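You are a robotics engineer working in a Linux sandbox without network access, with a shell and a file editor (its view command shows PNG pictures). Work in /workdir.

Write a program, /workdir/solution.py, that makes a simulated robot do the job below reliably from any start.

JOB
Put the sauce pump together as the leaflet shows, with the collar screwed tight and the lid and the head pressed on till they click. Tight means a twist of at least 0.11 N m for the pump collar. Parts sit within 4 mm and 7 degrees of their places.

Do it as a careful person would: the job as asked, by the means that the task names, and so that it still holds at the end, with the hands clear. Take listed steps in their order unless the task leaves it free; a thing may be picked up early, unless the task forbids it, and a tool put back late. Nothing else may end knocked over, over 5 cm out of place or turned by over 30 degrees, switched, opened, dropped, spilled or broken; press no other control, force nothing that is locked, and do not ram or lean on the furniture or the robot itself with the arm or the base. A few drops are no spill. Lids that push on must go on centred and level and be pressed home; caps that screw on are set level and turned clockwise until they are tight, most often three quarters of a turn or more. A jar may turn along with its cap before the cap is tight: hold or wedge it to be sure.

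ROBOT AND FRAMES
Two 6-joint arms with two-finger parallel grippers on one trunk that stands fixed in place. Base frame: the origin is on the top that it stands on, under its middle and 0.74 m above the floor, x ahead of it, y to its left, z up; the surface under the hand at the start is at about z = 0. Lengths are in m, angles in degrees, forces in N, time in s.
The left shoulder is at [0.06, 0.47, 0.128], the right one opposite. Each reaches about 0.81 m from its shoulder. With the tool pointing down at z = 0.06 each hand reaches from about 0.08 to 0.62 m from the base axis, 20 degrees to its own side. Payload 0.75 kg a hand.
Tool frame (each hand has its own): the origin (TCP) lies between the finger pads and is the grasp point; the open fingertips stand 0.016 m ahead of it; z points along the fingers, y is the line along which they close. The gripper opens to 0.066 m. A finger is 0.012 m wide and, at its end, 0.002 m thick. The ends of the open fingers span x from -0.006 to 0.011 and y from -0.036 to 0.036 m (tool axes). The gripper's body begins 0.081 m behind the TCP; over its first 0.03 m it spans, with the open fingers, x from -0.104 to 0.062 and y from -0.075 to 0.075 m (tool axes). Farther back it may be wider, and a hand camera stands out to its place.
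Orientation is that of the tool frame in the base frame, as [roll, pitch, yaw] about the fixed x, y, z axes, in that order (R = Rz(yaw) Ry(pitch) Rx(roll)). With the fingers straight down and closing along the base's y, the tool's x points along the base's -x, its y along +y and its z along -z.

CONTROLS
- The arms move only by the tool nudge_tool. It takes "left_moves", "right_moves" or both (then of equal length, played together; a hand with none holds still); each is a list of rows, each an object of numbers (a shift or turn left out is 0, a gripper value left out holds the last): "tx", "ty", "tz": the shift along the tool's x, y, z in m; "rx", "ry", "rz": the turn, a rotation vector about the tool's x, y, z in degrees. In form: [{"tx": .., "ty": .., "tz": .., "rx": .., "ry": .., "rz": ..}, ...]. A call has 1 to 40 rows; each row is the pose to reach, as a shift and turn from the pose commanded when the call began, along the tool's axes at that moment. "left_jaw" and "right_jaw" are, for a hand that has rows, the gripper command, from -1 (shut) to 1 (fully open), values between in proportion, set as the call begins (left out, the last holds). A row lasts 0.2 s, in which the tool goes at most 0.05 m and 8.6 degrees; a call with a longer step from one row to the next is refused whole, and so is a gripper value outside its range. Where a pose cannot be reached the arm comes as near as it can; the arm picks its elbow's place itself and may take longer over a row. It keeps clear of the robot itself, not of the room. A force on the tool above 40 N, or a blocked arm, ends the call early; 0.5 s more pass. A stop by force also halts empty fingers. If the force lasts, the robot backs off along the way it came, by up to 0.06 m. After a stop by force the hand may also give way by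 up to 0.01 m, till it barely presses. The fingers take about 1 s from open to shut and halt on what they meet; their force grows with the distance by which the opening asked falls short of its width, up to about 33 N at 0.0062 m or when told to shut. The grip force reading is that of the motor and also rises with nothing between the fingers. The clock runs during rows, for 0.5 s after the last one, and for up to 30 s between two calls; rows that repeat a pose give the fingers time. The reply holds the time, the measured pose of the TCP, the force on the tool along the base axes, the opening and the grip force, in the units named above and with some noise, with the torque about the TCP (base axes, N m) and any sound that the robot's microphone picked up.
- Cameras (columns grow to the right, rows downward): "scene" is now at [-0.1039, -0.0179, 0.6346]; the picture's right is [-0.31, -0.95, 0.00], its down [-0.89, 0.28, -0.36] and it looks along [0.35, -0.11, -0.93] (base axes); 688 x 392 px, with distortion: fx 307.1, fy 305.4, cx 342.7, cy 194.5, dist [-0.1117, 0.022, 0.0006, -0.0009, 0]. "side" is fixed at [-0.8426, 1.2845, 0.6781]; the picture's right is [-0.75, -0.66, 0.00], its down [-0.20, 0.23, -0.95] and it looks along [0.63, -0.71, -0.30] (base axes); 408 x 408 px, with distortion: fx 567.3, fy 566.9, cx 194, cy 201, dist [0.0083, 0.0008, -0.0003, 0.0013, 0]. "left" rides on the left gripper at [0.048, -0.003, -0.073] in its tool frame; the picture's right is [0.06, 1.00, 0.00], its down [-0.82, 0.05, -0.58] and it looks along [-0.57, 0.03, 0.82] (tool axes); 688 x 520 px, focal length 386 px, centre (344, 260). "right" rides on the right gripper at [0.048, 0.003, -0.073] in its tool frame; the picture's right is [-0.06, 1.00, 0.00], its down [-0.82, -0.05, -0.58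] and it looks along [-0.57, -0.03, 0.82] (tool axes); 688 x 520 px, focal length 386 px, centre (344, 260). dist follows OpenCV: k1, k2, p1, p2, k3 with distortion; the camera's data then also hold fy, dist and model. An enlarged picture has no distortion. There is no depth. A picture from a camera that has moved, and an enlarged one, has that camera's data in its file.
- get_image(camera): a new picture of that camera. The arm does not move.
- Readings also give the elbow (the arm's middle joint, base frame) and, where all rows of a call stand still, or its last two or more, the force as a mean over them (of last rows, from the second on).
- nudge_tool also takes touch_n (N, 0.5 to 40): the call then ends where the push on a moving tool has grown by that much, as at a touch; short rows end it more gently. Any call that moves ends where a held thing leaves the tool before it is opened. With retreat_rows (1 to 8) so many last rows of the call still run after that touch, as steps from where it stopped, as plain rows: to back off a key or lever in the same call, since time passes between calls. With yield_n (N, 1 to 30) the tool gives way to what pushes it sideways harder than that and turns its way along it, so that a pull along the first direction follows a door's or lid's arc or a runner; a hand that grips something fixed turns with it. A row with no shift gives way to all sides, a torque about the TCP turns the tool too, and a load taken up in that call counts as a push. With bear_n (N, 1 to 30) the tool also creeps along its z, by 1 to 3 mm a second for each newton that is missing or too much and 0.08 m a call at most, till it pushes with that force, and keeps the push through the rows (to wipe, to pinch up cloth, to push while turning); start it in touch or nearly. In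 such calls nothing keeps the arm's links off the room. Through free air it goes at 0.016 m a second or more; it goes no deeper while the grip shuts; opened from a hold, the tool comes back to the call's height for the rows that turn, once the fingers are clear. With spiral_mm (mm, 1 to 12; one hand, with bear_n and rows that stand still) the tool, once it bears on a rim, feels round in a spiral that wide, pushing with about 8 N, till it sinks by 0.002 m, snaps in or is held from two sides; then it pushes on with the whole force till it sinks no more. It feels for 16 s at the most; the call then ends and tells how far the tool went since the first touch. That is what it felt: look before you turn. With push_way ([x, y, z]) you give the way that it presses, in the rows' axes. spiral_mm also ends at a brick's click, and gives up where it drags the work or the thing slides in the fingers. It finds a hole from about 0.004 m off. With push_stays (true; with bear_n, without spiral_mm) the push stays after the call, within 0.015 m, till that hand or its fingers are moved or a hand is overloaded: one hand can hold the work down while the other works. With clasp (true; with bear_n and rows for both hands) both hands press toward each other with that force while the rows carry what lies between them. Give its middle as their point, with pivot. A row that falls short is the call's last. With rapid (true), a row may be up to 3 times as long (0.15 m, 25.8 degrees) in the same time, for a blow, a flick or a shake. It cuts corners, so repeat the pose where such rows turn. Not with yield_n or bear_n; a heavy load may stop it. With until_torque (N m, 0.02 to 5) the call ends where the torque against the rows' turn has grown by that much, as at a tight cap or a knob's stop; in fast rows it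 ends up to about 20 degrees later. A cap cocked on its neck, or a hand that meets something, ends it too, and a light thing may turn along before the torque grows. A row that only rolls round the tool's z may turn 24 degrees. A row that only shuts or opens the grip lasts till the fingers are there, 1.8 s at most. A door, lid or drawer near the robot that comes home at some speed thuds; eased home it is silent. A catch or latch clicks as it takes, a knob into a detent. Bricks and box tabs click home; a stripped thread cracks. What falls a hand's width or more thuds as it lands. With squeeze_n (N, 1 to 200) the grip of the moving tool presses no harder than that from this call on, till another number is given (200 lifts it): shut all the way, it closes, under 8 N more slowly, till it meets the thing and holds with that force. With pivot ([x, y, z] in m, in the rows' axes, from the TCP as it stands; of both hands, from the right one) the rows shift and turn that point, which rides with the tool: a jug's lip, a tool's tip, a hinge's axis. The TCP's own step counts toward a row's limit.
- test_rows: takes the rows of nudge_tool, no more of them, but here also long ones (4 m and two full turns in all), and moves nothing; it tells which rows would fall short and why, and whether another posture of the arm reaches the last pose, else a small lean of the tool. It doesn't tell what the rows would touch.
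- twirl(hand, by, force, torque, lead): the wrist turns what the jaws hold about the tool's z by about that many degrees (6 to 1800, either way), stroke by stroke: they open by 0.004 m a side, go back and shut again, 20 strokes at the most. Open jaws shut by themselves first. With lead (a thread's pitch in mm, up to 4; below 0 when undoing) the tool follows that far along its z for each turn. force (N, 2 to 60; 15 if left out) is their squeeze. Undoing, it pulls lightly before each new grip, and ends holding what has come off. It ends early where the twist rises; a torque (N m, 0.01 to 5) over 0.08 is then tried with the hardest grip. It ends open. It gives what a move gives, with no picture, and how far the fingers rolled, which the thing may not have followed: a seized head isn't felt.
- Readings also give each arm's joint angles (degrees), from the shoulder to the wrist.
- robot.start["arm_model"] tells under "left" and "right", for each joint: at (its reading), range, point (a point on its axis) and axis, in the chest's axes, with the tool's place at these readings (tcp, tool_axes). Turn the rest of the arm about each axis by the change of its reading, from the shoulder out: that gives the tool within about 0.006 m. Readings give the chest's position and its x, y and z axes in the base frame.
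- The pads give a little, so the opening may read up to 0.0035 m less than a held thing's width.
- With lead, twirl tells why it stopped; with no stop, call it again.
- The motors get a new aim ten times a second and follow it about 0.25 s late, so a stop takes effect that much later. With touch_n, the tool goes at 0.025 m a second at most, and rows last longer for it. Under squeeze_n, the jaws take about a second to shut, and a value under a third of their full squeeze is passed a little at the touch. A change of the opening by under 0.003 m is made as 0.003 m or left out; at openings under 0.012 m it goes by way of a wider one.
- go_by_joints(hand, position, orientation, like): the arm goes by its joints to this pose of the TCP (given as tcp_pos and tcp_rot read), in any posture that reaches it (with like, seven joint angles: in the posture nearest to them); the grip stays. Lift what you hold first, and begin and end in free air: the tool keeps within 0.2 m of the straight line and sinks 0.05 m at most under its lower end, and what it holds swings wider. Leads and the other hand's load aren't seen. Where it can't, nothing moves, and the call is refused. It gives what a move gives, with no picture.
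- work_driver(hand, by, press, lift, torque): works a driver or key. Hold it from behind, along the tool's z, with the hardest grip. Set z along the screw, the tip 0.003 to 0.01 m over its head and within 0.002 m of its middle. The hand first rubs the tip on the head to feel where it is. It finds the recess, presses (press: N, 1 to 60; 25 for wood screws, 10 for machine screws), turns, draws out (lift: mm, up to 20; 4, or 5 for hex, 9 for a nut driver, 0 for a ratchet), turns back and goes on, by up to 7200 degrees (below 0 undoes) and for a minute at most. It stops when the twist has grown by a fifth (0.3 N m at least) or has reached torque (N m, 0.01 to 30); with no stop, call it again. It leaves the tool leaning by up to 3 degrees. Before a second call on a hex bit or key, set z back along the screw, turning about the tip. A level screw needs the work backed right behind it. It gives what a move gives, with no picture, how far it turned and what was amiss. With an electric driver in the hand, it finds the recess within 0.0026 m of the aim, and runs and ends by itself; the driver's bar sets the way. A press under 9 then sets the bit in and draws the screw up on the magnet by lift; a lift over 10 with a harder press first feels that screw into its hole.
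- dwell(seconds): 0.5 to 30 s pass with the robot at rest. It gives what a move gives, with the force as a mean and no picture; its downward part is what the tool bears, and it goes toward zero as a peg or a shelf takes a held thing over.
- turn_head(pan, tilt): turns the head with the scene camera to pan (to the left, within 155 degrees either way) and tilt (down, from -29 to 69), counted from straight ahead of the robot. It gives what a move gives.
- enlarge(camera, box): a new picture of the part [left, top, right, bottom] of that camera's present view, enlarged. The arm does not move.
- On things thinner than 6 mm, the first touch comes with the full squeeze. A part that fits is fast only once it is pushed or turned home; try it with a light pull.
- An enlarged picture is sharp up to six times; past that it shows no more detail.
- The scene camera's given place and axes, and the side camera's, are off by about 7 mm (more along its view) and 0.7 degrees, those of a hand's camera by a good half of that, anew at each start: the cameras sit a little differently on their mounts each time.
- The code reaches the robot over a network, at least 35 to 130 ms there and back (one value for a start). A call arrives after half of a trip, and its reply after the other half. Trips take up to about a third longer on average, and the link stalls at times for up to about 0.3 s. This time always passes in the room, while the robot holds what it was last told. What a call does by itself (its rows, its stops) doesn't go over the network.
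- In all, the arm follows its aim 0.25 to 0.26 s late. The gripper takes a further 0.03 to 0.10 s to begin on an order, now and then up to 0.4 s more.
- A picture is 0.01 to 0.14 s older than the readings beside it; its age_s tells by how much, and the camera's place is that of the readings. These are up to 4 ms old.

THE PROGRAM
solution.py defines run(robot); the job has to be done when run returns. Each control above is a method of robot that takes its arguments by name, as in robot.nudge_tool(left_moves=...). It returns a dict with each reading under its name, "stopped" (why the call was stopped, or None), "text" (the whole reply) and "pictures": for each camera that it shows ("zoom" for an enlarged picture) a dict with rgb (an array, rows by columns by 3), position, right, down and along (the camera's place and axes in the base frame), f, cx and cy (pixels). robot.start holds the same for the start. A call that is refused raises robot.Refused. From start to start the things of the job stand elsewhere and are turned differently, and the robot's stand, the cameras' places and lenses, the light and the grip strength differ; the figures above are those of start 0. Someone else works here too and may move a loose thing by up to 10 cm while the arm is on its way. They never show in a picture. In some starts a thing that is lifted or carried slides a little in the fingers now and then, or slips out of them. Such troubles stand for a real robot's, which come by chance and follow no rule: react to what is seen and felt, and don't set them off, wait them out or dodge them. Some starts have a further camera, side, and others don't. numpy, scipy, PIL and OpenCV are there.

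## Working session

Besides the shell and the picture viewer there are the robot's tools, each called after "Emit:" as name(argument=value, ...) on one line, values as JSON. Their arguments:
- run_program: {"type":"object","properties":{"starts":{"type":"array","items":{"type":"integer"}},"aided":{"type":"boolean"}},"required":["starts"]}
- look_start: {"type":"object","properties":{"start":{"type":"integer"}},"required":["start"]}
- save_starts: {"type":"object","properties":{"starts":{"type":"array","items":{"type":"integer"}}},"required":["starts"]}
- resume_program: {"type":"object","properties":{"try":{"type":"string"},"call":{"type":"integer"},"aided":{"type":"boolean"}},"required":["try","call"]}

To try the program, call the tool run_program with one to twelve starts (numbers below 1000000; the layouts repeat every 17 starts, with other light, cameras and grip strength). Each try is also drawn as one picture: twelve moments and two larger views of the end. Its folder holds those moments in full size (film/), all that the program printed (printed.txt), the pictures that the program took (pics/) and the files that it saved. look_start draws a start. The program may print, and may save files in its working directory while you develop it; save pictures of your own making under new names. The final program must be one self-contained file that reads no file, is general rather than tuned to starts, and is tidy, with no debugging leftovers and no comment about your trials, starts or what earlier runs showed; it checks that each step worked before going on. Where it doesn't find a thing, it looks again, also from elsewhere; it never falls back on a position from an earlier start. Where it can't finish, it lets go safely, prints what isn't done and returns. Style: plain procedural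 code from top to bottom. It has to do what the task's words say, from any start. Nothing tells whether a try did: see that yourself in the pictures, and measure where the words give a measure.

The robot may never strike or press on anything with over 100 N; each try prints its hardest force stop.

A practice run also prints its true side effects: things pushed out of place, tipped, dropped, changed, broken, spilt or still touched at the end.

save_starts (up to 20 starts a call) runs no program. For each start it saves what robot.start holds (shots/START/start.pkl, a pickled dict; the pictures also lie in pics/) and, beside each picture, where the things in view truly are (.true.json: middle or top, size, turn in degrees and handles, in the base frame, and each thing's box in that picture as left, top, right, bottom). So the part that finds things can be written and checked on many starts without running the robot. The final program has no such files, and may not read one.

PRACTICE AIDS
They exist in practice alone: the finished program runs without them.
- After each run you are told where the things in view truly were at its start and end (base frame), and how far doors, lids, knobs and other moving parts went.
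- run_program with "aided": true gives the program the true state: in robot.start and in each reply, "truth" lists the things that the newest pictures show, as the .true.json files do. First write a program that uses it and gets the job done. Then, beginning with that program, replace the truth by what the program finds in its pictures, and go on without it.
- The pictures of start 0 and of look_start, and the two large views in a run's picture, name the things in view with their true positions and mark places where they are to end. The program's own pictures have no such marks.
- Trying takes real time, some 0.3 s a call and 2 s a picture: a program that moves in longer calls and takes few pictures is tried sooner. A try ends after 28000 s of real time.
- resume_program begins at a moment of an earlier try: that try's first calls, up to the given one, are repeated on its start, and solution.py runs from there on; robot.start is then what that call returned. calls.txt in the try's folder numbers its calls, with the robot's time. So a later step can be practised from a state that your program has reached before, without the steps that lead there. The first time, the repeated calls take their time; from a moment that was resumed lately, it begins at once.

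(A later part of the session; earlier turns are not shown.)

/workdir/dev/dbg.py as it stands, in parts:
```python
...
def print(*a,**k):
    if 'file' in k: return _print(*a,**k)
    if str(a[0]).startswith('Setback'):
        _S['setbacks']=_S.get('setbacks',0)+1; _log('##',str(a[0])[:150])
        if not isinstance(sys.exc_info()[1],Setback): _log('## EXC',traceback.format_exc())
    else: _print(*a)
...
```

```bash
cd /workdir && ls dev && cat dev/dbg.py && cat src/70_grasp.py src/80_take.py
```

```text
ba.py
base0.py
bore.py
cat.py
data.py
dbg.py
ed.py
err.py
err2.py
fing.py
fric.py
hand.py
lg
sol.py
spr.py
stat.py
t1.py
t2.py
t3.py
t4.py
t5.py
t6.py
t7.py
t8.py
t9.py
tidy.py
tools.py
vis0.py
x1.py
x2.py
x3.py
x4.py
x5.py
x6.py
x7.py
import pickle,time,sys,os,copy,traceback,functools
FIXED = ('pole', 'left base', 'right base')
np.set_printoptions(precision=1,suppress=True,linewidth=200)
_LOG=open('log.txt','w'); _T0=time.time(); _S=dict(clock=0,n=0,calls=0,truth={},depth=0,pics=[])
_NAME={'sauce pot':'pot','pot lid':'lid','pump barrel':'barrel','valve ball':'ball','pump spring':'spring','pump plunger':'plunger','pump collar':'collar','pump head':'head'}
def _log(*a): print('%4.0f/%4.0f c%d'%(_S['clock'],time.time()-_T0,_S['calls']),' '*_S['depth'],*a,file=_LOG,flush=True)
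def _short(v):
    if isinstance(v,(str,bool,int,np.integer)) or v is None: return str(v)
    if isinstance(v,float): return '%.3f'%v
    if isinstance(v,(tuple,list)) and len(v)<4: return '('+','.join(_short(x) for x in v)+')'
    return '_'
_SAVE='fetch insert screw_collar hand_over install'.split()
def _trace(n):
    f=globals().get(n)
    if f is None: return
    def g(*a,**k):
        if n in _SAVE: pickle.dump((FRAMES,ARMS,LENSES,CLICKED),open('s%04d.pkl'%_S['calls'],'wb'))
        _log(n,*[s for s in map(_short,a) if s!='_']); _S['depth']+=1; t=time.process_time()
        try: r=f(*a,**k)
        except Setback as e:
            raise
        finally: _S['depth']-=1
        if r is not None and _short(r)!='_': _log(' ->',n,_short(r),'cpu %.1f'%(time.process_time()-t))
        return r
    globals()[n]=g
for _n in 'survey make_room point_spout fetch insert close_on press hand_over plan_handover hunt screw_collar read_label recover is_seated set_down install sink line_up clear_away lift find_in_fingers'.split(): _trace(_n)
def _overlay(v,names,q):
    im=(255*(v['rgb'][:,:,::-1]/255.)**0.75).astype(np.uint8).copy()
    for n in names:
        for p in outline(v,n,9)[1]: cv2.circle(im,tuple(int(a) for a in p*8),8,(0,255,0),-1,cv2.LINE_AA,3)
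    cv2.putText(im,v['camera']+' '+q,(4,14),0,0.5,(0,255,255)); out=np.zeros((520,688,3),np.uint8); out[:im.shape[0],:im.shape[1]]=im[:520,:688]; return out
_observe=observe
def observe(views,name,doubt=(0,0),others=()):
    before={k:world(k) for k in FRAMES}; _S['n']+=1; t=time.process_time()
    pickle.dump((dict(FRAMES),copy.deepcopy(ARMS),[(v['camera'],v['f'],v['centre'],cv2.imencode('.jpg',v['rgb'],[1,93])[1]) for v in views],name,(doubt,others)),open('o%03d.pkl'%_S['n'],'wb')); pickle.dump(_S['truth'],open('t%03d.pkl'%_S['n'],'wb'))
    Q=_observe(views,name,doubt,others); q=Q[name]; t=time.process_time()-t
    mv=lambda k:(lambda w:'%s %s %.1f'%(k,w[:3]*1000,norm(w[3:])/DEG))(twist_between(before[k]@pose(MIDDLE.get(k,0*UP)),world(k)@pose(MIDDLE.get(k,0*UP))))
    tr=_S['truth'].get(name); err='' if not tr or name=='head' else 'err %s'%((apply(world(name),MIDDLE[name])-tr['centre']-(name!='pot')*(apply(world('pot'),MIDDLE['pot'])-_S['truth']['pot']['centre']))*1000)
    _log('obs',_S['n'],name,np.round(q*100).astype(int),'pot',np.round(Q.get('pot',0*q)*100).astype(int),'|',' | '.join(mv(k) for k in dict.fromkeys((name,'left','right','pot')) if k in before and norm(before[k]-world(k))>1e-5),err)
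    cv2.imwrite('o%03d.jpg'%_S['n'],np.hstack([_overlay(v,present(FIXED),'%d %s %.2f'%(_S['n'],name,x)) for v,x in zip(views,q)]),[1,80])
    return Q
_best_fit=best_fit
def best_fit(view,name,*a):
    r=_best_fit(view,name,*a); _S['score']=r; return r
_find=find
def find(view,name):
    r=_find(view,name); tr=_S['truth'].get(name)
    _log('find',name,r,'%.2f'%_S['score'],*([apply(world(name),MIDDLE[name])*1000,'lean %.0f'%(lean(world(name))/DEG)] if r else []),*(['true',tr['centre'],tr['tilt']] if tr else []))
    if not r or view['camera']!='scene camera': _S['n']+=1; pickle.dump((dict(FRAMES),copy.deepcopy(ARMS),[(view['camera'],view['f'],view['centre'],cv2.imencode('.jpg',view['rgb'],[1,93])[1])],name,None),open('o%03d.pkl'%_S['n'],'wb')); _log('  saved',_S['n'])
    return r
_label=label_direction
def label_direction(views):
    r=_label(views); _S['n']+=1; pickle.dump((dict(FRAMES),copy.deepcopy(ARMS),[(v['camera'],v['f'],v['centre'],cv2.imencode('.jpg',v['rgb'],[1,93])[1]) for v in views],'label',None),open('o%03d.pkl'%_S['n'],'wb'))
    _log('LABEL',_S['n'],'%.0f'%(r/DEG),'true',_S['truth'].get('pot',{'yaw':np.nan})['yaw']-90); return r
_roll=roll
def roll(robot,hand,degrees,step,**o):
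    r=_roll(robot,hand,degrees,step,**o); t=_S['truth']
    if degrees>0: _log('roll %.1f q6 %.1f'%(degrees,ARMS[hand]['q'][5]/DEG),'M',r[hand+'_moment'],*(['collar',t['collar']['centre'][2],t['collar']['yaw'],'lid',t['lid']['yaw'],'pot',t['pot']['yaw']] if t else []))
    return r
_settle=settle
def settle(robot,hand,tool,point,weights):
    c=_S['calls']; e=miss(hand,tool,point); _settle(robot,hand,tool,point,weights); f=miss(hand,tool,point)
    _log('settle',hand,e[:3]*1000,'%.1f'%(norm(e[3:])/DEG),'->',f[:3]*1000,'%.1f'%(norm(f[3:])/DEG),'in',_S['calls']-c)
_drive=drive
def drive(robot,hand,path,pace=0.033,push=0.0,free=True):
    a=world(hand); _S['path']=path; r=_drive(robot,hand,path,pace,push,free); g=forward(hand,path[-1])
    if push or pace>0.03 and free: _log('drive',hand,'n%d'%len(path),'push %.0f'%push,'want',(g-a)[:3,3]*1000,'short',(g-world(hand))[:3,3]*1000,'F',r[hand+'_ft_force'],'w %.1f'%(r[hand+'_width']*1000),*(['q',np.degrees(path[-1]).round()] if free else ['z',[_S['truth'].get(n,{'centre':[0]*3})['centre'][2] for n in family(hand)]]))
    return r
_is_seated=is_seated
def is_seated(robot,name):
    r=_is_seated(robot,name)
    if name in FRAMES: o=twist_between(seat(name,FITS[name][3]*MM),world(name)); _log('SEAT',name,r,o[:3]*1000,o[3:]/DEG)
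    return r
_print=print
def print(*a,**k):
    if 'file' in k: return _print(*a,**k)
    if str(a[0]).startswith('Setback'):
        _S['setbacks']=_S.get('setbacks',0)+1; _log('##',str(a[0])[:150])
        if not isinstance(sys.exc_info()[1],Setback): _log('## EXC',traceback.format_exc())
    else: _print(*a)
class _Robot:
    def __init__(s,r): s.r=r; s.start=r.start; s.Refused=r.Refused
    def __getattr__(s,n):
        def call(**k):
            r=getattr(s.r,n)(**k); _S['calls']+=1; _S['clock']=r.get('clock',_S['clock'])
            for t in r.get('truth',()):
                if t['name'] in _NAME:
                    m=_NAME[t['name']]; o=_S['truth'].get(m); _S['truth'][m]=t
                    if m not in ('ball','spring','collar') and not (m in FRAMES and holder(m)) and (o is None or norm(np.subtract(o['centre'],t['centre']))>0.0015 or abs(o['tilt']-t['tilt'])>1.5 or abs(o['yaw']-t['yaw'])>3) and _S['calls']>20: _log('   truth',m,t['centre'],'yaw',t['yaw'],'tilt',t['tilt'])
            extra=[l for l in r.get('text','').split('\n') if n not in('enlarge','get_image') and l and not l.startswith(('clock','left_','right_','chest','head pan','stops so far','left joints','right joints'))]
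            if extra or r.get('stopped'): _log('   TEXT',n,extra,r.get('stopped'))
            if any(x.endswith('_jaw') for x in k): _log('jaws',{x:round(v,2) for x,v in k.items() if not x.endswith('moves')},r['left_width'],r['right_width'])
            return r
        return call
_run=run
def run(robot):
    try: globals().get('experiment',_run)(_Robot(robot))
    except Exception: _log(traceback.format_exc()); print(traceback.format_exc()[-200:])
    _log('FINAL',*['%s %s y%s t%s;'%(k,t['centre'],t['yaw'],t['tilt']) for k,t in _S['truth'].items()]); _log('END'); print('real %.0f s, setbacks %d'%(time.time()-_T0,_S.get('setbacks',0)))
# ---------------------------------------------------------------- choosing grasps

# In the leaflet's order: what a part goes onto, the heights on that and on the part that meet first, and how far
# the part then goes down (mm).
FITS = {'lid': ('pot', 118, 0, 13.5), 'barrel': ('lid', 40, 0, 115.4), 'ball': ('barrel', 130, -6.5, 124.5),
        'spring': ('barrel', 130, 0, 107.5), 'plunger': ('barrel', 130, 0, 32.5), 'collar': ('plunger', 100, 32, 58),
        'head': ('plunger', 100, 0, 14.5)}
INNER = ('barrel', 'ball', 'spring', 'plunger')
PRESSED = ('lid', 'head')
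# The cylinders by which a part may be held: radius, lowest and highest point, and heights to aim at (mm).
GRIPS = {'lid': [(20, 19, 39, (27, 31, 35))], 'ball': [(6.5, 0, 0, (0,))],
         'barrel': [(14.5, 119, 129.5, (123, 126, 129)), (14.5, 70, 115, (88, 96, 102))],
         'spring': [(10.2, 0.5, 74.5, (5, 11, 25, 50, 64, 70))], 'plunger': [(6, 25, 98, (65, 80, 90))],
         'collar': [(24.8, 1, 33.5, (8, 17, 26))], 'head': [(19, 16.5, 27.5, (20, 23, 26)), (10.8, 1, 14, (4, 7))]}
PAD_MIDDLE = 4 * MM  # along the tool's x
STANDOFF = 0.045
GRASPS = {}
TRIED = []  # the poses of the tool at which a grasp was begun


def grasps(name):
    """All sound ways to hold a part: the tool's poses in its frame, the widths, the points held, and the costs."""
    if name not in GRASPS:
        rows = []
        for radius, low, high, heights in GRIPS[name]:
            height, tilt, depth = grid(np.array(heights) * MM, np.arange(-165, 181, 15) * DEG, np.array([12.5, 11, 6, 0]) * MM)
            tools = pose(height[:, None] * UP, spin(1, np.pi - tilt)) @ pose(-depth[:, None] * UP - [PAD_MIDDLE, 0, 0])
            x, _, z = apply(inv(tools), np.arange(low, high + 0.1, 0.5)[:, None] * MM * UP).transpose(2, 0, 1) / MM
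            on_pad = (z > -12) & (z < 14) & (x > -0.17 * (15.7 - z)) & (x < 8.5 + 0.24 * (15.7 - z))
            length = on_pad.sum(1) / 2 + 10 * (name == 'ball')
            cost = 5 / (length + 0.1) + 4 / (15.7 - np.where(on_pad, z, 15).min(1)) + 0.6 * np.abs(tilt) * (name in PRESSED)
            for turn in pose(axes=spin(2, np.arange(0, 360, 15) * DEG)):
                spheres = hand_spheres((2 * radius + 3) * MM)
                if name == 'head' or not turn[1, 0] and turn[0, 0] > 0:
                    gap = thing_distance(name, apply(turn @ tools, spheres[:, :3]).reshape(-1, 3)).reshape(len(tools), -1)
                    sound = ((gap - spheres[:, 3]).min(1) > 1.3 * MM) & (length >= 5)
                rows.append((turn @ tools[sound], np.full(sound.sum(), 2 * radius * MM), height[sound], cost[sound]))
        GRASPS[name] = [np.concatenate(column) for column in zip(*rows)]
    return GRASPS[name]


def opening(width):
    return np.minimum(width + 0.015, FULL_WIDTH)


def seat(name, depth):
    """The upright pose of a part that has gone a depth past the first meeting with what it goes onto."""
    guide, mouth, nose, way = FITS[name]
    place = apply(world(guide), mouth * MM * UP)
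    share = np.clip(np.asarray(depth)[..., None] / (way * MM), 0, 1)
    aside = (world('pot')[:3, 3] - place) * [1, 1, 0]
    return pose(place + share * aside - (nose * MM + np.asarray(depth)[..., None]) * UP, world('pot')[:3, :3])


def hover_depth(name):
    return SKIN[name][:, 2].min() - FITS[name][2] * MM - 0.025


def turns(name):
    """The ways in which a part may be turned from its upright pose without any difference to the job."""
    if name == 'ball':
        azimuth, tilt, roll = grid(np.arange(0, 360, 30) * DEG, np.array([0, 15, 30, 45]) * DEG, np.arange(0, 360, 30) * DEG)
        return pose(axes=spin(2, azimuth) @ spin(1, tilt) @ spin(2, roll - azimuth))[(tilt > 0) | (azimuth == 0)]
    about = pose(axes=spin(2, np.arange(0, 1 if name == 'head' else 360, 15) * DEG))
    return np.concatenate([about, about @ pose(0.075 * UP, spin(0, np.pi))]) if name == 'spring' else about


def release_depth(name, grasp, width):
    """How deep a part can be lowered with a grasp before the fingertips come too near the rim."""
    _, _, nose, way = FITS[name]
    tips = hand_spheres(width)[np.r_[:15, len(FINGER):len(FINGER) + 15]]
    room = (apply(grasp, tips[:, :3])[..., 2] - tips[:, 3]).min(-1) - (nose + (6 if name == 'ball' else 2)) * MM
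    return np.minimum(np.where(name in INNER, room, np.inf), way * MM)


def placings(hand, name, grasp, width):
    """For a grasp and each of the part's turns, the cost of putting the part in."""
    tools = turns(name) @ grasp
    depth = release_depth(name, tools, width)
    release = seat(name, depth) @ tools
    cost, q = strain(hand, np.stack([seat(name, hover_depth(name)) @ tools, release, release @ pose(-STANDOFF * UP)], 1))
    cost = cost + ((0 if name == 'ball' else FITS[name][3] * MM) - depth) / 0.02
    able = np.isfinite(cost)
    if able.any():
        cost[able] += crowding(hand, q[able], width + 0.008, (name,))
    return cost


def placing_cost(hand, name, index, known):
    """The least cost of putting a part in with one of its grasps; those that differ only by a turn share it."""
    tools, widths, _, _ = grasps(name)
    key = hand, index if name == 'head' else (*tools[index, 2].round(4), widths[index])
    if key not in known:
        known[key] = placings(hand, name, tools[index], widths[index]).min()
    return known[key]


def picking_costs(hand, name):
    """The cost of taking a part from where it lies with each of its grasps."""
    tools, widths, _, cost = grasps(name)
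    tools = world(name) @ tools
    effort, q = strain(hand, np.stack([tools @ pose(-STANDOFF * UP), tools, pose(STANDOFF * UP) @ tools], 1))
    cost = cost + effort + 0.15 * norm(q[:, 0] - ARMS[hand]['q'], axis=1).clip(None, 1)
    for tried in TRIED:
        alike = np.abs((tools * tried)[:, :3, 1:3].sum(1)).min(1) > 0.85
        cost += 0.6 * alike * (norm(tools[:, :3, 3] - tried[:3, 3], axis=1) < 0.02)
    palms = apply(tools, PALM[:, :3])[..., 2] - PALM[:, 3]
    cost[palms.min(1) < 0.004] = np.inf
    able = np.isfinite(cost)
    if able.any():
        eyes = (forward(hand, q[able, :2]) @ FRAMES[hand + ' camera'][1])[..., :3, 3].reshape(-1, 3)
        blocked = hidden(eyes, middle_of(name), (hand, name, *BOARDS)).reshape(-1, 2).any(1)
        cost[able] += crowding(hand, q[able], opening(widths[able])) + 1.5 * blocked
    return cost


def plan_handover(giver, name, grasp, width):
    """For a part in one hand: the other hand's grasp, and the pose of the part at which the two meet; or None."""
    taker, known = OTHER[giver], {}
    tools, widths, _, costs = grasps(name)
    retreat = pose(-np.array([0, 0.015, STANDOFF])[:, None] * UP)

    def swept(tool, opened):
        spheres = hand_spheres(opened)
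        return apply(tool @ retreat, spheres[:, :3]).reshape(-1, 3), np.tile(spheres[:, 3], len(retreat))

    mine, sizes = swept(grasp, width + 0.008)
    options = []
    for index in RNG.permutation(len(tools))[:500]:
        theirs, radii = swept(tools[index], opening(widths[index]))
        gap = (cdist(mine, theirs) - sizes[:, None] - radii).min()
        if gap > 4 * MM:
            options.append((costs[index] + 6 * MM / gap, index))
    options = [(cost + placing_cost(taker, name, index, known), index) for cost, index in sorted(options)[:120]]
    meetings = pose(RNG.uniform((0.15, -0.25, 0.08), (0.42, 0.25, 0.36), (20000, 3)), Rotation.random(20000, RNG).as_matrix())
    giving, held = strain(giver, meetings[:, None] @ grasp @ retreat)
    able = np.isfinite(giving)
    meetings, giving, held = meetings[able], giving[able], held[able]
    for cost, index in sorted(options)[:12]:
        taking, q = strain(taker, meetings[:, None] @ tools[index] @ retreat)
        effort = cost + giving + taking + 2 * meetings[:, 2, 3]
        for i in np.argsort(effort)[:min(60, np.isfinite(effort).sum())]:
            if min(clearance(giver, held[i], width, (name, taker)).min(),
                   clearance(taker, q[i], FULL_WIDTH, (name, giver)).min()) > 0.029:
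                return index, meetings[i]
    return None


def choose_grasp(name, hands):
    """The hand and the grasp with which to take a part: one that also puts it in or, failing that, can pass it on."""
    best, known = (np.inf, None), {}
    costs = {hand: picking_costs(hand, name) for hand in hands}
    ranked = sorted((cost, hand, index) for hand in hands for index, cost in enumerate(costs[hand]) if np.isfinite(cost))
    for cost, hand, index in ranked:
        if cost + 0.3 > best[0]:
            break
        best = min(best, (cost + placing_cost(hand, name, index, known), (hand, index)), key=lambda pair: pair[0])
    if best[1]:
        return best[1]
    tools, widths, _, _ = grasps(name)
    for _, hand, index in ranked[:60:3]:
        if plan_handover(hand, name, tools[index], widths[index]):
            return hand, index
    forget(name)
    raise Setback(f'no grasp of the {name} is within reach')


# ---------------------------------------------------------------- taking and letting go

def doubt_of(name):
    mm, degrees = IN_FINGERS if holder(name) else LOOSE
    return mm, 0 if name == 'ball' else np.maximum(degrees, 1.5 * (name == 'head'))


def grip_of(name):
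    """The pose of the tool in the frame of the part that it holds."""
    return inv(world(name)) @ world(holder(name))


def is_over_pot(name):
    return norm((world(name)[:3, 3] - world('pot')[:3, 3])[:2]) < 0.04 and world(name)[2, 3] > 0.02


def leave(name):
    """Notes that a part is no longer held. Over the pot it is taken to be in its place till a look shows otherwise."""
    put(name, world(name), FITS[name][0] if is_over_pot(name) else None)


def sight(robot, hand, name, earlier=()):
    """Makes sure of a part's pose with the camera of a hand that is near it, and gives that view."""
    views = [*earlier, *(look(robot, camera) for camera in dict.fromkeys([holder(name) or hand, hand]))]
    if observe(views, name, doubt_of(name))[name][-1] < SEEN:
        if not holder(name):
            forget(name)
        raise Setback(f'the {name} is not where it was')
    return keep(views[-1])


def find_in_fingers(views, name):
    """Searches for a held part, which may have swung about the line between the pads."""
    hand = holder(name)
    grip, start, options = hand + ' grip', world(hand + ' grip'), []
    for degrees in [0] if name == 'ball' else range(-90, 91, 10):
        put(grip, start @ pose(axes=spin(1, degrees * DEG)), hand)
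        for mm, turn in ((4, 6), (2, 4)):
            quality = fit(views, [[name]], {grip: ((mm, 0.3, mm), (1, turn, 1))})[0]
        options.append((np.nansum(quality) - abs(degrees) / 600, world(grip)))
    put(grip, max(options, key=lambda option: option[0])[1], hand)


def close_on(robot, hand, name, index, view):
    """From the standoff, goes in to a grasp and shuts the fingers, which centre and square the part."""
    grasp, width, height, _ = (column[index] for column in grasps(name))
    point = apply(inv(grasp), height * UP)
    set_jaws(robot, hand, opening(width))
    settle(robot, hand, world(name) @ grasp @ pose(-0.8 * STANDOFF * UP), point, tolerances(UP, 3, 3, 3))
    tool = world(name) @ grasp
    settle(robot, hand, tool, point, tolerances(tool[:3, 2], 2, 3, 2.5))
    sight(robot, hand, name, [view])
    tool = world(name) @ grasp
    if norm(miss(hand, tool, point)[:3]) < 0.009:
        settle(robot, hand, tool, point, tolerances(tool[:3, 2], 1, 1.5, 2.5))
    if norm(miss(hand, tool, point)[:3]) > 0.005:
        raise Setback(f'the fingers do not get to the {name}')
    set_jaws(robot, hand, 0, squeeze_n=12 if name == 'ball' else 200)
    if not -0.005 < ARMS[hand]['width'] - width < 0.003:
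        raise Setback(f'the fingers did not close on the {name}')
    held = inv(world(hand)) @ world(name) @ pose(height * UP)
    put(hand + ' grip', world(hand) @ pose(held[:3, 3]), hand)
    put(name, world(name), hand + ' grip')
    squared = np.r_[0, -held[1, 3], 0, np.cross(held[:3, 2], held[:3, 2] * [1, 0, 1])]
    put(hand + ' grip', world(hand) @ shifted(pose(held[:3, 3]), squared), hand)


def lift(robot, name):
    """Raises a held part straight up till it is clear of what it stood on or in."""
    hand, low = holder(name), apply(world(name), SKIN[name])[:, 2].min()
    top = max(apply(world(other), SKIN[other])[:, 2].max() for other in family('pot'))
    rise = top + 0.02 - low if is_over_pot(name) else STANDOFF + 0.01 - low
    if rise > 0.005:
        settle(robot, hand, pose(rise * UP) @ world(hand), 0 * UP, tolerances(UP, 6, 6, 5))


def let_go(robot, hand, least=0):
    """Opens the fingers a little, or to a least width, and draws them back along their length."""
    set_jaws(robot, hand, max(ARMS[hand]['width'] + 0.009, least))
    drive(robot, hand, straight(hand, world(hand) @ pose(-STANDOFF * UP)), 0.012)


def take(robot, name):
    """Grips a part where it lies. The grasp is chosen anew after each look from close by."""
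    hands = SIDE
    for looked in (False, True, True, True):
        hand, index = choose_grasp(name, hands)
        standoff = world(name) @ grasps(name)[0][index] @ pose(-STANDOFF * UP)
        gap = twist_between(world(hand), standoff)
        if looked and norm(gap[:3]) < 0.02 and norm(gap[3:]) < 10 * DEG:
            break
        travel(robot, hand, inverse(hand, standoff))
        view, hands = sight(robot, hand, name), [hand]
    TRIED.append(world(name) @ grasps(name)[0][index])
    close_on(robot, hand, name, index, view)
    MISSED.pop(name, None)


def fetch(robot, name):
    take(robot, name)
    lift(robot, name)
    if name != 'ball':
        sight(robot, holder(name), name)


def hand_over(robot, name):
    """Passes a part to the other hand, which takes it so that it can be put in."""
    giver = holder(name)
    taker, plan = OTHER[giver], plan_handover(giver, name, grip_of(name), ARMS[giver]['width'])
    if not plan:
        set_down(robot, name)
        raise Setback(f'the {name} had to be taken anew')
    index, meeting = plan
    travel(robot, taker, parked(taker))
    travel(robot, giver, inverse(giver, meeting @ grip_of(name)))
    for distance in (2 * STANDOFF, STANDOFF):
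        q = inverse(taker, world(name) @ grasps(name)[0][index] @ pose(-distance * UP))
        if joint_margin(q) > 0 or distance == STANDOFF:
            travel(robot, taker, q)
            view = sight(robot, taker, name)
    close_on(robot, taker, name, index, view)
    let_go(robot, giver)
    travel(robot, giver, parked(giver))
    sight(robot, taker, name)


def set_down(robot, name):
    """Lays a held part on an open spot of the table."""
    hand = holder(name)
    poses = pose(RNG.uniform((0.1, -0.4, 0), (0.42, 0.4, 0), (1500, 3)), spin(2, RNG.uniform(0, 2 * np.pi, 1500)))
    resting = np.array([*resting_axes(name), world(name)[:3, :3]])
    poses = poses @ pose(axes=resting[RNG.integers(len(resting), size=1500)])
    poses[:, 2, 3] = 3 * MM - apply(poses, SKIN[name])[..., 2].min(1)
    tools = poses @ grip_of(name)
    cost, q = strain(hand, np.stack([pose(STANDOFF * UP) @ tools, tools, tools @ pose(-STANDOFF * UP)], 1))
    cost = cost - poses[:, 2, 2] + 0.1 / cdist(poses[:, :3, 3], [middle_of(other) for other in present([name])]).min(1)
    for i in np.argsort(cost)[:np.isfinite(cost).sum()]:
        flat = floor_distance(apply(poses[i], SKIN[name])).min() > 2.9 * MM
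        if (flat and clearance(hand, q[i], ARMS[hand]['width'] + 0.009).min() > 4 * MM
                and clearance(hand, q[i, :1], FULL_WIDTH)[0] > 0.025):
            travel(robot, hand, q[i, 0])
            observe([look(robot, hand)], name, doubt_of(name))
            settle(robot, hand, poses[i] @ grip_of(name), 0 * UP, tolerances(UP, 5, 2, 4))
            leave(name)
            return let_go(robot, hand)
    raise Setback(f'there is no room to put the {name} down')


def make_room(robot, name):
    """If a part is hemmed in, moves the nearest loose one away."""
    gaps = [(thing_distance(other, apply(inv(world(other)), middle_of(name)[None]))[0] - SIZE[name], other)
            for other in present([name]) if other in FITS and not FRAMES[other][0]]
    gap, nearest = min(gaps, default=(np.inf, None))
    if gap < 0.04 and sum(np.isfinite(picking_costs(hand, name)).sum() for hand in SIDE) < 30:
        fetch(robot, nearest)
        set_down(robot, nearest)
```

```bash
cd /workdir && ls runs/035_start612/pics | sed -n '1,400p' | grep png | tail -150 | tr '\n' ' '; sed -n 560,697p runs/035_start612/calls.txt | grep -v enlarge | tr '\n' ';'
```

```text
086_zoom.png 102_zoom.png 103_zoom.png 105_zoom.png 109_zoom.png 110_zoom.png 111_zoom.png 112_zoom.png 113_zoom.png 114_zoom.png 115_zoom.png 116_zoom.png 117_zoom.png 120_zoom.png 124_zoom.png 129_zoom.png 133_zoom.png 134_zoom.png 135_zoom.png 141_zoom.png 142_zoom.png 143_zoom.png 148_zoom.png 149_zoom.png 150_zoom.png 154_zoom.png 155_zoom.png 156_zoom.png 158_zoom.png 159_zoom.png 160_zoom.png 163_zoom.png 164_zoom.png 165_zoom.png 167_zoom.png 168_zoom.png 169_zoom.png 172_zoom.png 173_zoom.png 174_zoom.png 180_zoom.png 181_zoom.png 182_zoom.png 186_zoom.png 187_zoom.png 188_zoom.png 189_zoom.png 190_zoom.png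 191_zoom.png 192_zoom.png 193_zoom.png 194_zoom.png 196_zoom.png 200_zoom.png 203_zoom.png 206_zoom.png 208_zoom.png 213_zoom.png 221_zoom.png 222_zoom.png 223_zoom.png 226_zoom.png 227_zoom.png 228_zoom.png 230_zoom.png 231_zoom.png 232_zoom.png 238_zoom.png 239_zoom.png 241_zoom.png 242_zoom.png 243_zoom.png 244_zoom.png 245_zoom.png 246_zoom.png 247_zoom.png 248_zoom.png 249_zoom.png 252_zoom.png 255_zoom.png 259_zoom.png 267_zoom.png 268_zoom.png 269_zoom.png 270_zoom.png 271_zoom.png 272_zoom.png 273_zoom.png 274_zoom.png 275_zoom.png 278_zoom.png 283_zoom.png 288_zoom.png 292_zoom.png 293_zoom.png 294_zoom.png 297_zoom.png 298_zoom.png 299_zoom.png 302_zoom.png 303_zoom.png 304_zoom.png 307_zoom.png 308_zoom.png 309_zoom.png 311_zoom.png 312_zoom.png 313_zoom.png 315_zoom.png 316_zoom.png 317_zoom.png 324_zoom.png 325_zoom.png 327_zoom.png 328_zoom.png 329_zoom.png 330_zoom.png 331_zoom.png 332_zoom.png 333_zoom.png 334_zoom.png 335_zoom.png 337_zoom.png 342_zoom.png 346_zoom.png 349_zoom.png 350_zoom.png 351_zoom.png 354_zoom.png 355_zoom.png 356_zoom.png 362_zoom.png 363_zoom.png 364_zoom.png 366_zoom.png 367_zoom.png 368_zoom.png 370_zoom.png 371_zoom.png 372_zoom.png 378_zoom.png 379_zoom.png 380_zoom.png 383_zoom.png 384_zoom.png 385_zoom.png 386_zoom.png 387_zoom.png 388_zoom.png 389_zoom.png 566 958.7 s nudge_tool;568 963.7 s nudge_tool;569 967.7 s nudge_tool;571 972.6 s nudge_tool;572 988.5 s nudge_tool;573 990.6 s dwell;574 992.7 s nudge_tool;575 994.9 s nudge_tool;576 1002.9 s nudge_tool;587 1008.6 s nudge_tool;589 1013.5 s nudge_tool;590 1017.5 s nudge_tool;592 1022.3 s nudge_tool;593 1036.8 s nudge_tool;594 1038.8 s dwell;595 1039.8 s nudge_tool;596 1042.1 s nudge_tool;597 1050.9 s nudge_tool;608 1056.7 s nudge_tool;610 1061.3 s nudge_tool;611 1065.4 s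 nudge_tool;613 1070.2 s nudge_tool;614 1082.8 s nudge_tool;615 1084.9 s dwell;616 1092.9 s nudge_tool;617 1094.3 s nudge_tool;628 1100.2 s nudge_tool;630 1104.9 s nudge_tool;631 1108.9 s nudge_tool;633 1113.7 s nudge_tool;634 1124.9 s nudge_tool;635 1127.0 s dwell;636 1128.0 s nudge_tool;637 1130.2 s nudge_tool;638 1136.8 s nudge_tool;649 1142.7 s nudge_tool;651 1147.5 s nudge_tool;652 1151.5 s nudge_tool;654 1156.1 s nudge_tool;655 1165.9 s nudge_tool;656 1168.0 s dwell;657 1182.5 s nudge_tool;668 1188.1 s nudge_tool;670 1192.8 s nudge_tool;671 1196.8 s nudge_tool;673 1201.6 s nudge_tool;674 1212.9 s nudge_tool;675 1215.0 s dwell;676 1226.2 s nudge_tool;687 1232.1 s nudge_tool;689 1236.9 s nudge_tool;690 1240.9 s nudge_tool;692 1245.7 s nudge_tool;693 1254.7 s nudge_tool;694 1256.8 s dwell;695 1257.8 s nudge_tool;696 1260.0 s nudge_tool;697 1266.5 s nudge_tool;
```

```bash
cd /workdir && cat > solution.py <<'E'
import cv2
def run(robot):
    print(robot.start['text'])
    for c in ('scene','left','right'):
        r=robot.get_image(camera=c); cv2.imwrite('now_%s.png'%c, r['pictures'][c]['rgb'][:,:,::-1])
E
```

```text
(no output)
```

Emit:
resume_program(try="035_start612", call=512)

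```text
start 612: the program ran to its end; ended at 842 s after 3 calls; force stops 1, the hardest at 40 N; side effects: none; picture: runs/036_start612/film.png
truly, at the start (base frame, m): sauce pot middle [0.213, -0.044, 0.059], turned -116.0 degrees; pump barrel middle [0.28, -0.217, 0.073], turned -38.0 degrees; valve ball middle [0.237, -0.319, 0.007], turned 14.0 degrees; pump spring middle [0.083, -0.262, 0.01], turned -89.0 degrees; pump plunger middle [0.19, -0.27, 0.058], turned -90.0 degrees; pot lid middle [0.354, 0.262, 0.025], turned 166.0 degrees; pump collar middle [0.214, 0.135, 0.026], turned -112.0 degrees; pump head middle [0.081, 0.163, 0.016], turned -26.0 degrees; label feeder middle [0.226, 0.64, 0.038], turned -90.0 degrees; sauce pump works board middle [0.24, -0.23, 0.017], turned -90.0 degrees; sauce pump cap board middle [0.255, 0.17, 0.009], turned -90.0 degrees; sauce pump leaflet middle [0.503, -0.043, 0.133], turned -89.0 degrees
truly, at the end (base frame, m): sauce pot middle [0.213, -0.044, 0.059], turned -116.0 degrees; pump barrel middle [0.213, -0.044, 0.094], turned -11.0 degrees; pump spring middle [0.213, -0.044, 0.089], turned 166.0 degrees; pump plunger middle [0.213, -0.044, 0.176], turned 43.0 degrees; pot lid middle [0.213, -0.044, 0.124], turned -43.0 degrees; pump collar middle [0.213, -0.044, 0.148], turned -158.0 degrees; pump head middle [0.081, 0.163, 0.016], turned -26.0 degrees; sauce pump cap board middle [0.255, 0.17, 0.009], turned -90.0 degrees; sauce pump works board middle [0.24, -0.23, 0.017], turned -90.0 degrees; sauce pump leaflet middle [0.503, -0.043, 0.133], turned -89.0 degrees
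clock: 842.0
left_tcp_pos: [0.0804, 0.1072, 0.0456]
left_tcp_rot: [-179.1, -44.5, 103.2]
left_ft_force: [-1.3, 10.7, 1.4]
left_moment: [-0.1, 0.01, -0.11]
left_width: 0.0473
left_finger_force: 0.0
left_joint angles: [83.6, 38.8, 0.0, 78.2, 6.0, 107.1, 6.6]
left_elbow: [0.0861, 0.237, 0.324]
left hand out of reach, approached as far as the arm can: row 21 (row 21: the arm would meet the robot's body; short by 0.007 m and 1.0 degrees)
right_tcp_pos: [0.2783, -0.3732, 0.2954]
right_tcp_rot: [-179.8, 0.5, -158.5]
right_ft_force: [4.3, 1.7, 3.1]
right_moment: [0.11, -0.04, 0.09]
right_width: 0.0656
right_finger_force: 0.0
right_joint angles: [24.1, -21.7, 0.0, 98.9, -0.2, 102.3, 2.5]
right_elbow: [0.0091, -0.4931, 0.429]
left joints allow a turn about the tool's z of: [40.0, 0.0]
chest position: [-0.0, 0.0002, 0.1279]
chest axes: [[1.0, 0.0, 0.0], [0.0, 1.0, 0.0], [0.0, 0.0, 1.0]]
head pan, tilt: [0.1, 62.0]
stops so far: 1, the hardest at 40 N
```

Emit:
resume_program(try="035_start612", call=531)

```text
start 612: the program ran to its end; ended at 894 s after 3 calls; force stops 0; side effects: none; picture: runs/037_start612/film.png
truly, at the start (base frame, m): sauce pot middle [0.213, -0.044, 0.059], turned -116.0 degrees; pump barrel middle [0.28, -0.217, 0.073], turned -38.0 degrees; valve ball middle [0.237, -0.319, 0.007], turned 14.0 degrees; pump spring middle [0.083, -0.262, 0.01], turned -89.0 degrees; pump plunger middle [0.19, -0.27, 0.058], turned -90.0 degrees; pot lid middle [0.354, 0.262, 0.025], turned 166.0 degrees; pump collar middle [0.214, 0.135, 0.026], turned -112.0 degrees; pump head middle [0.081, 0.163, 0.016], turned -26.0 degrees; label feeder middle [0.226, 0.64, 0.038], turned -90.0 degrees; sauce pump works board middle [0.24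, -0.23, 0.017], turned -90.0 degrees; sauce pump cap board middle [0.255, 0.17, 0.009], turned -90.0 degrees; sauce pump leaflet middle [0.503, -0.043, 0.133], turned -89.0 degrees
truly, at the end (base frame, m): sauce pot middle [0.213, -0.044, 0.059], turned -116.0 degrees; pump plunger middle [0.213, -0.044, 0.176], turned 43.0 degrees; pot lid middle [0.213, -0.044, 0.124], turned -43.0 degrees; pump collar middle [0.213, -0.044, 0.148], turned -158.0 degrees; pump head middle [0.081, 0.163, 0.016], turned -26.0 degrees; sauce pump cap board middle [0.255, 0.17, 0.009], turned -90.0 degrees; sauce pump works board middle [0.24, -0.23, 0.017], turned -90.0 degrees; sauce pump leaflet middle [0.503, -0.043, 0.133], turned -89.0 degrees
clock: 894.1
left_tcp_pos: [0.0792, 0.1104, 0.0456]
left_tcp_rot: [179.2, -46.5, 103.9]
left_ft_force: [-1.6, 10.2, 2.0]
left_moment: [0.14, 0.05, -0.13]
left_width: 0.0473
left_finger_force: 0.0
left_joint angles: [84.1, 39.7, 0.0, 77.7, 5.3, 108.9, 7.2]
left_elbow: [0.0841, 0.234, 0.321]
left hand out of reach, approached as far as the arm can: row 23 (row 23: the arm would meet the robot's body; short by 0.01 m and 2.0 degrees)
right_tcp_pos: [0.2765, -0.3757, 0.2938]
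right_tcp_rot: [179.9, 0.1, -158.0]
right_ft_force: [3.0, 1.5, 1.8]
right_moment: [0.09, -0.02, 0.05]
right_width: 0.0656
right_finger_force: 0.0
right_joint angles: [23.5, -22.0, 0.0, 99.5, 0.1, 102.4, 1.4]
right_elbow: [0.0081, -0.4931, 0.429]
left joints allow a turn about the tool's z of: [40.0, 0.0]
chest position: [-0.0, 0.0002, 0.1279]
chest axes: [[1.0, 0.0, 0.0], [0.0, 1.0, 0.0], [0.0, 0.0, 1.0]]
head pan, tilt: [0.1, 62.0]
stops so far: 1, the hardest at 40 N
```

```bash
cd /workdir && cp keep/final_035.py solution.py && ls -d runs/03[5-9]* | tail -4
```

```text
runs/035_start626
runs/035_start627
runs/036_start612
runs/037_start612
```

```bash
cd /workdir && grep -n dwell runs/035_start612/calls.txt | head -3; cat src/60_look.py
```

```text
35:35 37.2 s dwell
228:228 342.6 s dwell
513:513 844.1 s dwell
# ---------------------------------------------------------------- looking

LENSES = {}  # camera -> its frame, focal length, centre and size
CUBE = np.c_[tuple(grid(*[(-1, 1)] * 3))]
SIGHT = unit(np.array([-0.3, 0, 0.954]))  # in the tool's axes: where a hand's camera sees past the fingers
# How far a thing may have gone unnoticed, as (mm, degrees): the pot, a loose part, a held part along the tool's axes.
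SHIFTED = (1.5, 1.5, 0), 0
LOOSE = (2.5, 2.5, 0.7), 3
IN_FINGERS = (1.5, 0.3, 1.5), (0.7, 3, 0.7)
SEEN = 0.3  # the share of its edges that a thing shows at the least when it is where it was fitted
WELL_SEEN = 0.45


def camera_pose(picture):
    axes = np.c_[picture['right'], picture['down'], picture['along']]
    return pose(picture['position'], Rotation.from_matrix(axes).as_matrix())


def get_ready(robot):
    """Sets up the frames of the robot and its cameras."""
    put('pole', pose(axes=spin(1, -11 * DEG)))
    for hand in SIDE:
        put(hand + ' base', pose((0.06, 0.47 * SIDE[hand], 0)))
        ARMS[hand] = dict(errors=np.zeros(15), doubt=np.diag(np.r_[LASTING, PASSING] ** 2), lead=SAG, push=0 * SAG)
    note(robot.turn_head(pan=0, tilt=62))
    for camera in ('scene', *SIDE):
        picture = robot.get_image(camera=camera)['pictures'][camera]
        view = view_of(picture, camera + ' camera')
        LENSES[camera] = {key: view[key] for key in ('camera', 'f', 'centre', 'size')}
        put(view['camera'], camera_pose(picture), camera if camera in SIDE else None)


def enlarge(robot, camera, box):
    return robot.enlarge(camera=camera, box=[int(round(side)) for side in box])['pictures']['zoom']


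def look(robot, camera, place=(0, 0, 0), reach=10.0):
    """A view of what lies within reach of a place, as large as it will go; by default all that the camera sees."""
    lens = LENSES[camera]
    pixels = project(lens, place + 0.75 * reach * CUBE)
    size = lens['size'] * np.clip((np.ptp(pixels, axis=0) / lens['size']).max(), 0.2, 1)
    corner = np.clip(project(lens, place) - size / 2, 0, lens['size'] - size)
    return view_of(enlarge(robot, camera, np.r_[corner, corner + size]), lens['camera'])


def place_camera(robot, hand):
    """Finds where a hand's camera sits from the open fingers that it sees. The best of several fits counts."""
    view, camera = look(robot, hand), hand + ' camera'
    before, results = FRAMES[camera], []
    for scale in np.linspace(1, 1.8, 8):
        quality = fit([view], [[hand]], {camera: (scale * np.array([3, 2.5, 4]), 0.4)})[0][0, 0]
        results.append((quality, FRAMES[camera]))
        FRAMES[camera] = before
    quality, placed = max(results, key=lambda result: result[0])
    if quality < 0.6:
        raise Setback(f'the fingers of the {hand} hand do not show clearly')
    FRAMES[camera] = placed


def keep(view):
    """A view that stays good after its camera has moved on."""
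    put('earlier ' + view['camera'], world(view['camera']))
    return {**view, 'camera': 'earlier ' + view['camera'], 'arms': [arm_now(hand) for hand in SIDE]}


def overview(robot):
    """One sharp view of the whole table, pieced together from enlarged pictures of the scene camera."""
    f, centre, whole = 850, np.array([850, 420]), np.zeros((1020, 1700, 3), np.uint8)
    for left, top in zip(*grid((64, 395, 230), (58, 160, 262))):
        tile = enlarge(robot, 'scene', (left, top, left + 229, top + 130))
        scale = f / tile['f']
        warp = np.c_[scale * np.eye(2), centre - scale * np.array([tile['cx'], tile['cy']]) + (scale - 1) / 2]
        cv2.warpAffine(tile['rgb'], warp, whole.shape[1::-1], whole, borderMode=cv2.BORDER_TRANSPARENT)
    return make_view(whole, f, centre, 'scene camera')


def level_scene(view):
    """Corrects the height and the lean of the scene camera by the things that stand flat on the table."""
    flat = [name for name in FLAT[::-1] if name in FRAMES]
    doubts = {name: ((6, 6, 0), (0, 0, 1)) for name in flat}
    fit([view], [[name] for name in flat], {view['camera']: ((0, 0, 10), (0.7, 0.7, 0)), **doubts})


def holder(name):
    return next((hand for hand in SIDE if name in FRAMES and hand in ancestry(name)), None)


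def best_of(views, groups, doubts, information, loose=None):
    """The best of several fits, from each view in turn. A loose frame may also be off by four times its doubt."""
    before, results = dict(FRAMES), []
    phases = np.arange(12) * 30 * DEG if loose and groups == [['spring']] else np.zeros(len(views) * (1 + bool(loose)))
    for count, (scale, phase) in enumerate(zip(*grid((1, 4) if loose else 1, phases))):
        FRAMES.update(before)
        put('coil', world('coil') @ pose(axes=spin(2, phase)))
        wider = {name: [np.array(part) * (scale if name == loose else 1) for part in doubt] for name, doubt in doubts.items()}
        quality, left = fit(np.roll(views, count), groups, wider, information)
        credit = np.mean([gleam(view) for view in views]) if loose == 'ball' else 1
        results.append((credit * np.nansum(quality) - 0.04 * scale, np.roll(quality, -count, 0), left, dict(FRAMES)))
    _, quality, left, frames = max(results, key=lambda result: result[0])
    FRAMES.update(frames)
    return quality.T, left


def turn_to_spout(views):
    """Turns the head, whose body is round, about its own axis if its spout shows clearly better elsewhere."""
    (parent, start), options = FRAMES['head'], []
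    for degrees in (0, *range(4, 357, 2)):
        FRAMES['head'], score = (parent, start @ pose(axes=spin(2, degrees * DEG))), 20 * (degrees == 0)
        for view in views:
            P, pixels, normals = outline(view, 'head')
            spout = norm(apply(inv(world('head')), P)[:, :2], axis=1) > 0.02
            if spout.any():
                offset, belief = edge_offsets(view, pixels[spout], normals[spout], 7)
                score += ((belief * np.exp(-0.5 * (offset / 4) ** 2)).max(1) - 0.3).sum()
        options.append((score, FRAMES['head']))
    FRAMES['head'] = max(options, key=lambda option: option[0])[1]


def observe(views, name, doubt=(0, 0), others=()):
    """Fits the pot, the boards and a thing to fresh views, and learns where the hands are.

    The thing comes last or, if it then shows badly, first; a held thing slides about the point that is gripped.
    The result tells how well each thing showed in each view.
    """
    hands = [hand for hand in SIDE if hand == holder(name) or any(hand in ancestry(view['camera']) for view in views)]
    anchors = [other for other in ('pot', *BOARDS) if other in FRAMES and other != name]
    loose = holder(name) + ' grip' if holder(name) else name
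    doubts = {**{anchor: ((1.5, 1.5, 0), (0, 0, 0.5 * (anchor != 'pot'))) for anchor in anchors},
              **{hand: hand_doubt(hand) for hand in hands}, 'scene camera': (0.5, 0.05), **dict(others), loose: doubt}
    stages = [(anchors, [[other for other in family(anchor) if other not in family(name)] for anchor in anchors], None),
              ([name], [family(name)], loose)]
    before, results = dict(FRAMES), []
    for order in (stages, stages[::-1]):
        FRAMES.update(before)
        shown, information = {}, None
        for names, groups, frame in order:
            quality, information = best_of(views, groups, doubts, information, frame)
            shown.update(zip(names, quality))
        results.append((np.nansum([*shown.values(), 2 * shown[name]]), shown, dict(FRAMES)))
        if not (shown[name] < SEEN).any():
            break
    _, shown, frames = max(results, key=lambda result: result[0])
    FRAMES.update(frames)
    if not (shown[name] > SEEN).any():
        FRAMES[loose] = before[loose]
    for hand in hands:
        learn(hand)
    if name == 'head':
        turn_to_spout(views)
    return {other: np.nan_to_num(quality) for other, quality in shown.items()}


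def post_camera(robot, hand, place, distances, elevations, prefer=lambda eyes: 0.0):
    """Takes a hand to where its camera has a clear sight of a place from one of the distances and elevations."""
    distance, elevation, azimuth, roll = grid(distances, np.array(elevations) * DEG, np.arange(0, 360, 12) * DEG,
                                              np.array([-30, 0, 30, 150, 180, 210]) * DEG)
    facing = spin(2, azimuth) @ spin(1, np.pi / 2 + elevation) @ spin(2, roll)
    eyes = place - distance[:, None] * facing[:, :, 2]
    axes = facing @ spin(1, -np.arcsin(SIGHT[0]))
    cost, q = strain(hand, pose(eyes - axes @ FRAMES[hand + ' camera'][1][:3, 3], axes)[:, None])
    cost = cost + prefer(eyes) + 0.1 * norm(q[:, 0] - ARMS[hand]['q'], axis=1)
    for i in np.argsort(cost)[:np.isfinite(cost).sum()]:
        if clearance(hand, q[i], ARMS[hand]['width'])[0] > 0.025 and not hidden(place[None], eyes[i], (hand, 'pot', *FITS))[0]:
            travel(robot, hand, q[i, 0])
            return True
    return False


def park(robot):
    for hand in sorted(SIDE, key=lambda hand: -world(hand)[2, 3]):
        travel(robot, hand, parked(hand))


def is_there(view, name):
    """Whether a known thing still lies where it did, as far as the view can tell."""
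    before = world(name)
    if share_in_sight(view, name) < 0.5:
        return True
    doubt = (1.5, 1.5, 0), 0 if name in ('pot', 'ball') else 1
    if best_fit(view, name, [before], doubt, colour_of(view, name)) < LIKE_ENOUGH:
        put(name, before)
        return False
    return True


def survey(robot):
    """Clears the view and brings the places of all loose things up to date."""
    park(robot)
    view = overview(robot)
    first = 'pot' not in FRAMES
    loose = [name for name in COLOUR if FRAMES.get(name, (None,))[0] is None]
    lost = [name for name in loose if name not in FRAMES or not is_there(view, name)]
    for name in set(lost) & set(FRAMES) - {'pot', 'leaflet'}:
        del FRAMES[name]
    for name in lost:
        if not find(view, name) and name == 'pot':
            hunt(robot, name)
        if name == 'pot' and first:
            level_scene(view)


def lookouts(hand, spots, lowest):
    """Random postures in which a hand looks down from above a height, each with the spots that it shows well."""
    q = RNG.uniform(np.maximum(LOWEST + 5 * DEG, -1.6), np.minimum(HIGHEST - 5 * DEG, [1.6, 2, 3, 1, 2, 1.6]), (20000, 6))
    tools = forward(hand, q)
    over_table = (tools[:, 0, 3] > 0) & (np.abs(tools[:, 1, 3]) < 0.45)
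    q = q[over_table & (np.abs(tools[:, 2, 3] - lowest - 0.04) < 0.04) & (tools[:, 2, 2] < -0.6)][:400]
    posts = []
    for joints in q[clearance(hand, q, FULL_WIDTH) > 0.035][:150]:
        camera = forward(hand, joints) @ FRAMES[hand + ' camera'][1]
        local = apply(inv(camera), spots)
        shown = (norm(local, axis=1) < 0.42) & np.all(np.abs(local[:, :2]) < local[:, 2:] * [0.75, 0.55], 1)
        centres, radii = arm_spheres(hand, joints, ARMS[hand]['width'])
        shown[shown] = ~hidden(spots[shown], camera[:3, 3], (), [(centres, radii + 3 * MM)])
        posts.append((hand, joints, shown))
    return posts


def hunt(robot, name):
    """Searches for a thing with the hands' cameras, each time from where it is likeliest to show."""
    spots = np.c_[tuple(grid(np.arange(-0.06, back_wall() - 0.04, 0.015), np.arange(-0.52, 0.53, 0.015), 0.016))]
    spots = spots[np.min([thing_distance(other, apply(inv(world(other)), spots)) for other in present()], 0) > 0.005]
    odds = 0.03 + hidden(spots, world('scene camera')[:3, 3], ('leaflet',))
    odds *= np.exp(-(norm(spots - (0.22, 0, 0), axis=1) / 0.4) ** 2)
    if name in MISSED:
        odds += 2 * (distance_from_misses(name, spots) < 0.04)
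    posts = [post for hand in SIDE for post in lookouts(hand, spots, 0.26 if name == 'pot' else 0.18)]
    for _ in range(14):
        hand, joints, shown = posts.pop(np.argmax([odds @ post[2] for post in posts]))
        travel(robot, OTHER[hand], parked(OTHER[hand]))
        travel(robot, hand, joints)
        view = look(robot, hand)
        if name != 'pot':
            observe([view], 'pot', SHIFTED)
        if find(view, name):
            return
        odds[shown] *= 0.15
    raise Setback(f'the {name} is nowhere to be seen')


def read_label(robot):
    """Turns the frame of the pot so that its x axis points through the middle of the label."""
    middle = apply(world('pot'), 0.07 * UP)
    views = [look(robot, 'scene', middle, 0.1)]
    for hand in SIDE:
        side = unit(np.array([0.5, 0.87 * SIDE[hand], 0]))
        post_camera(robot, hand, middle, (0.24, 0.3), (25, 35, 45), lambda eyes: -3 * unit((eyes - middle) * [1, 1, 0]) @ side)
        view = look(robot, hand, middle, 0.16)
        observe([view], 'pot', SHIFTED)
        views.append(keep(view))
        travel(robot, hand, parked(hand))
    put('pot', pose(world('pot')[:3, 3], spin(2, label_direction(views))))


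def label_direction(views):
    """The steel mirrors the wood of the table, the label does not: its top edge is a step in colour."""
    angles = np.arange(360) * DEG
    outward = np.c_[np.cos(angles), np.sin(angles), 0 * angles]
    evidence = np.zeros(360)
    for view in views:
        eye, warmth = world(view['camera'])[:3, 3], []
        for height in (0.079, 0.082, 0.089, 0.092):
            P = world('pot')[:3, 3] + 0.048 * outward + height * UP
            column, row = project(view, P).round().astype(int).clip(0, view['size'] - 1).T
            red, green, _ = view['smooth'][row, column].T
            warmth.append(red / green)
        facing = (outward * unit(eye - P)).sum(1) * ~hidden(P + 0.001 * outward - 0.007 * UP, eye, SIDE)
        evidence += ramp(facing, 0.15, 0.5) * (ramp(np.array([-1, -1, 1, 1]) @ warmth / 2, 0.01, 0.06) - 0.5)
    return angles[((np.cos(angles[:, None] - angles) > np.cos(44.5 * DEG)) @ evidence).argmax()]
```

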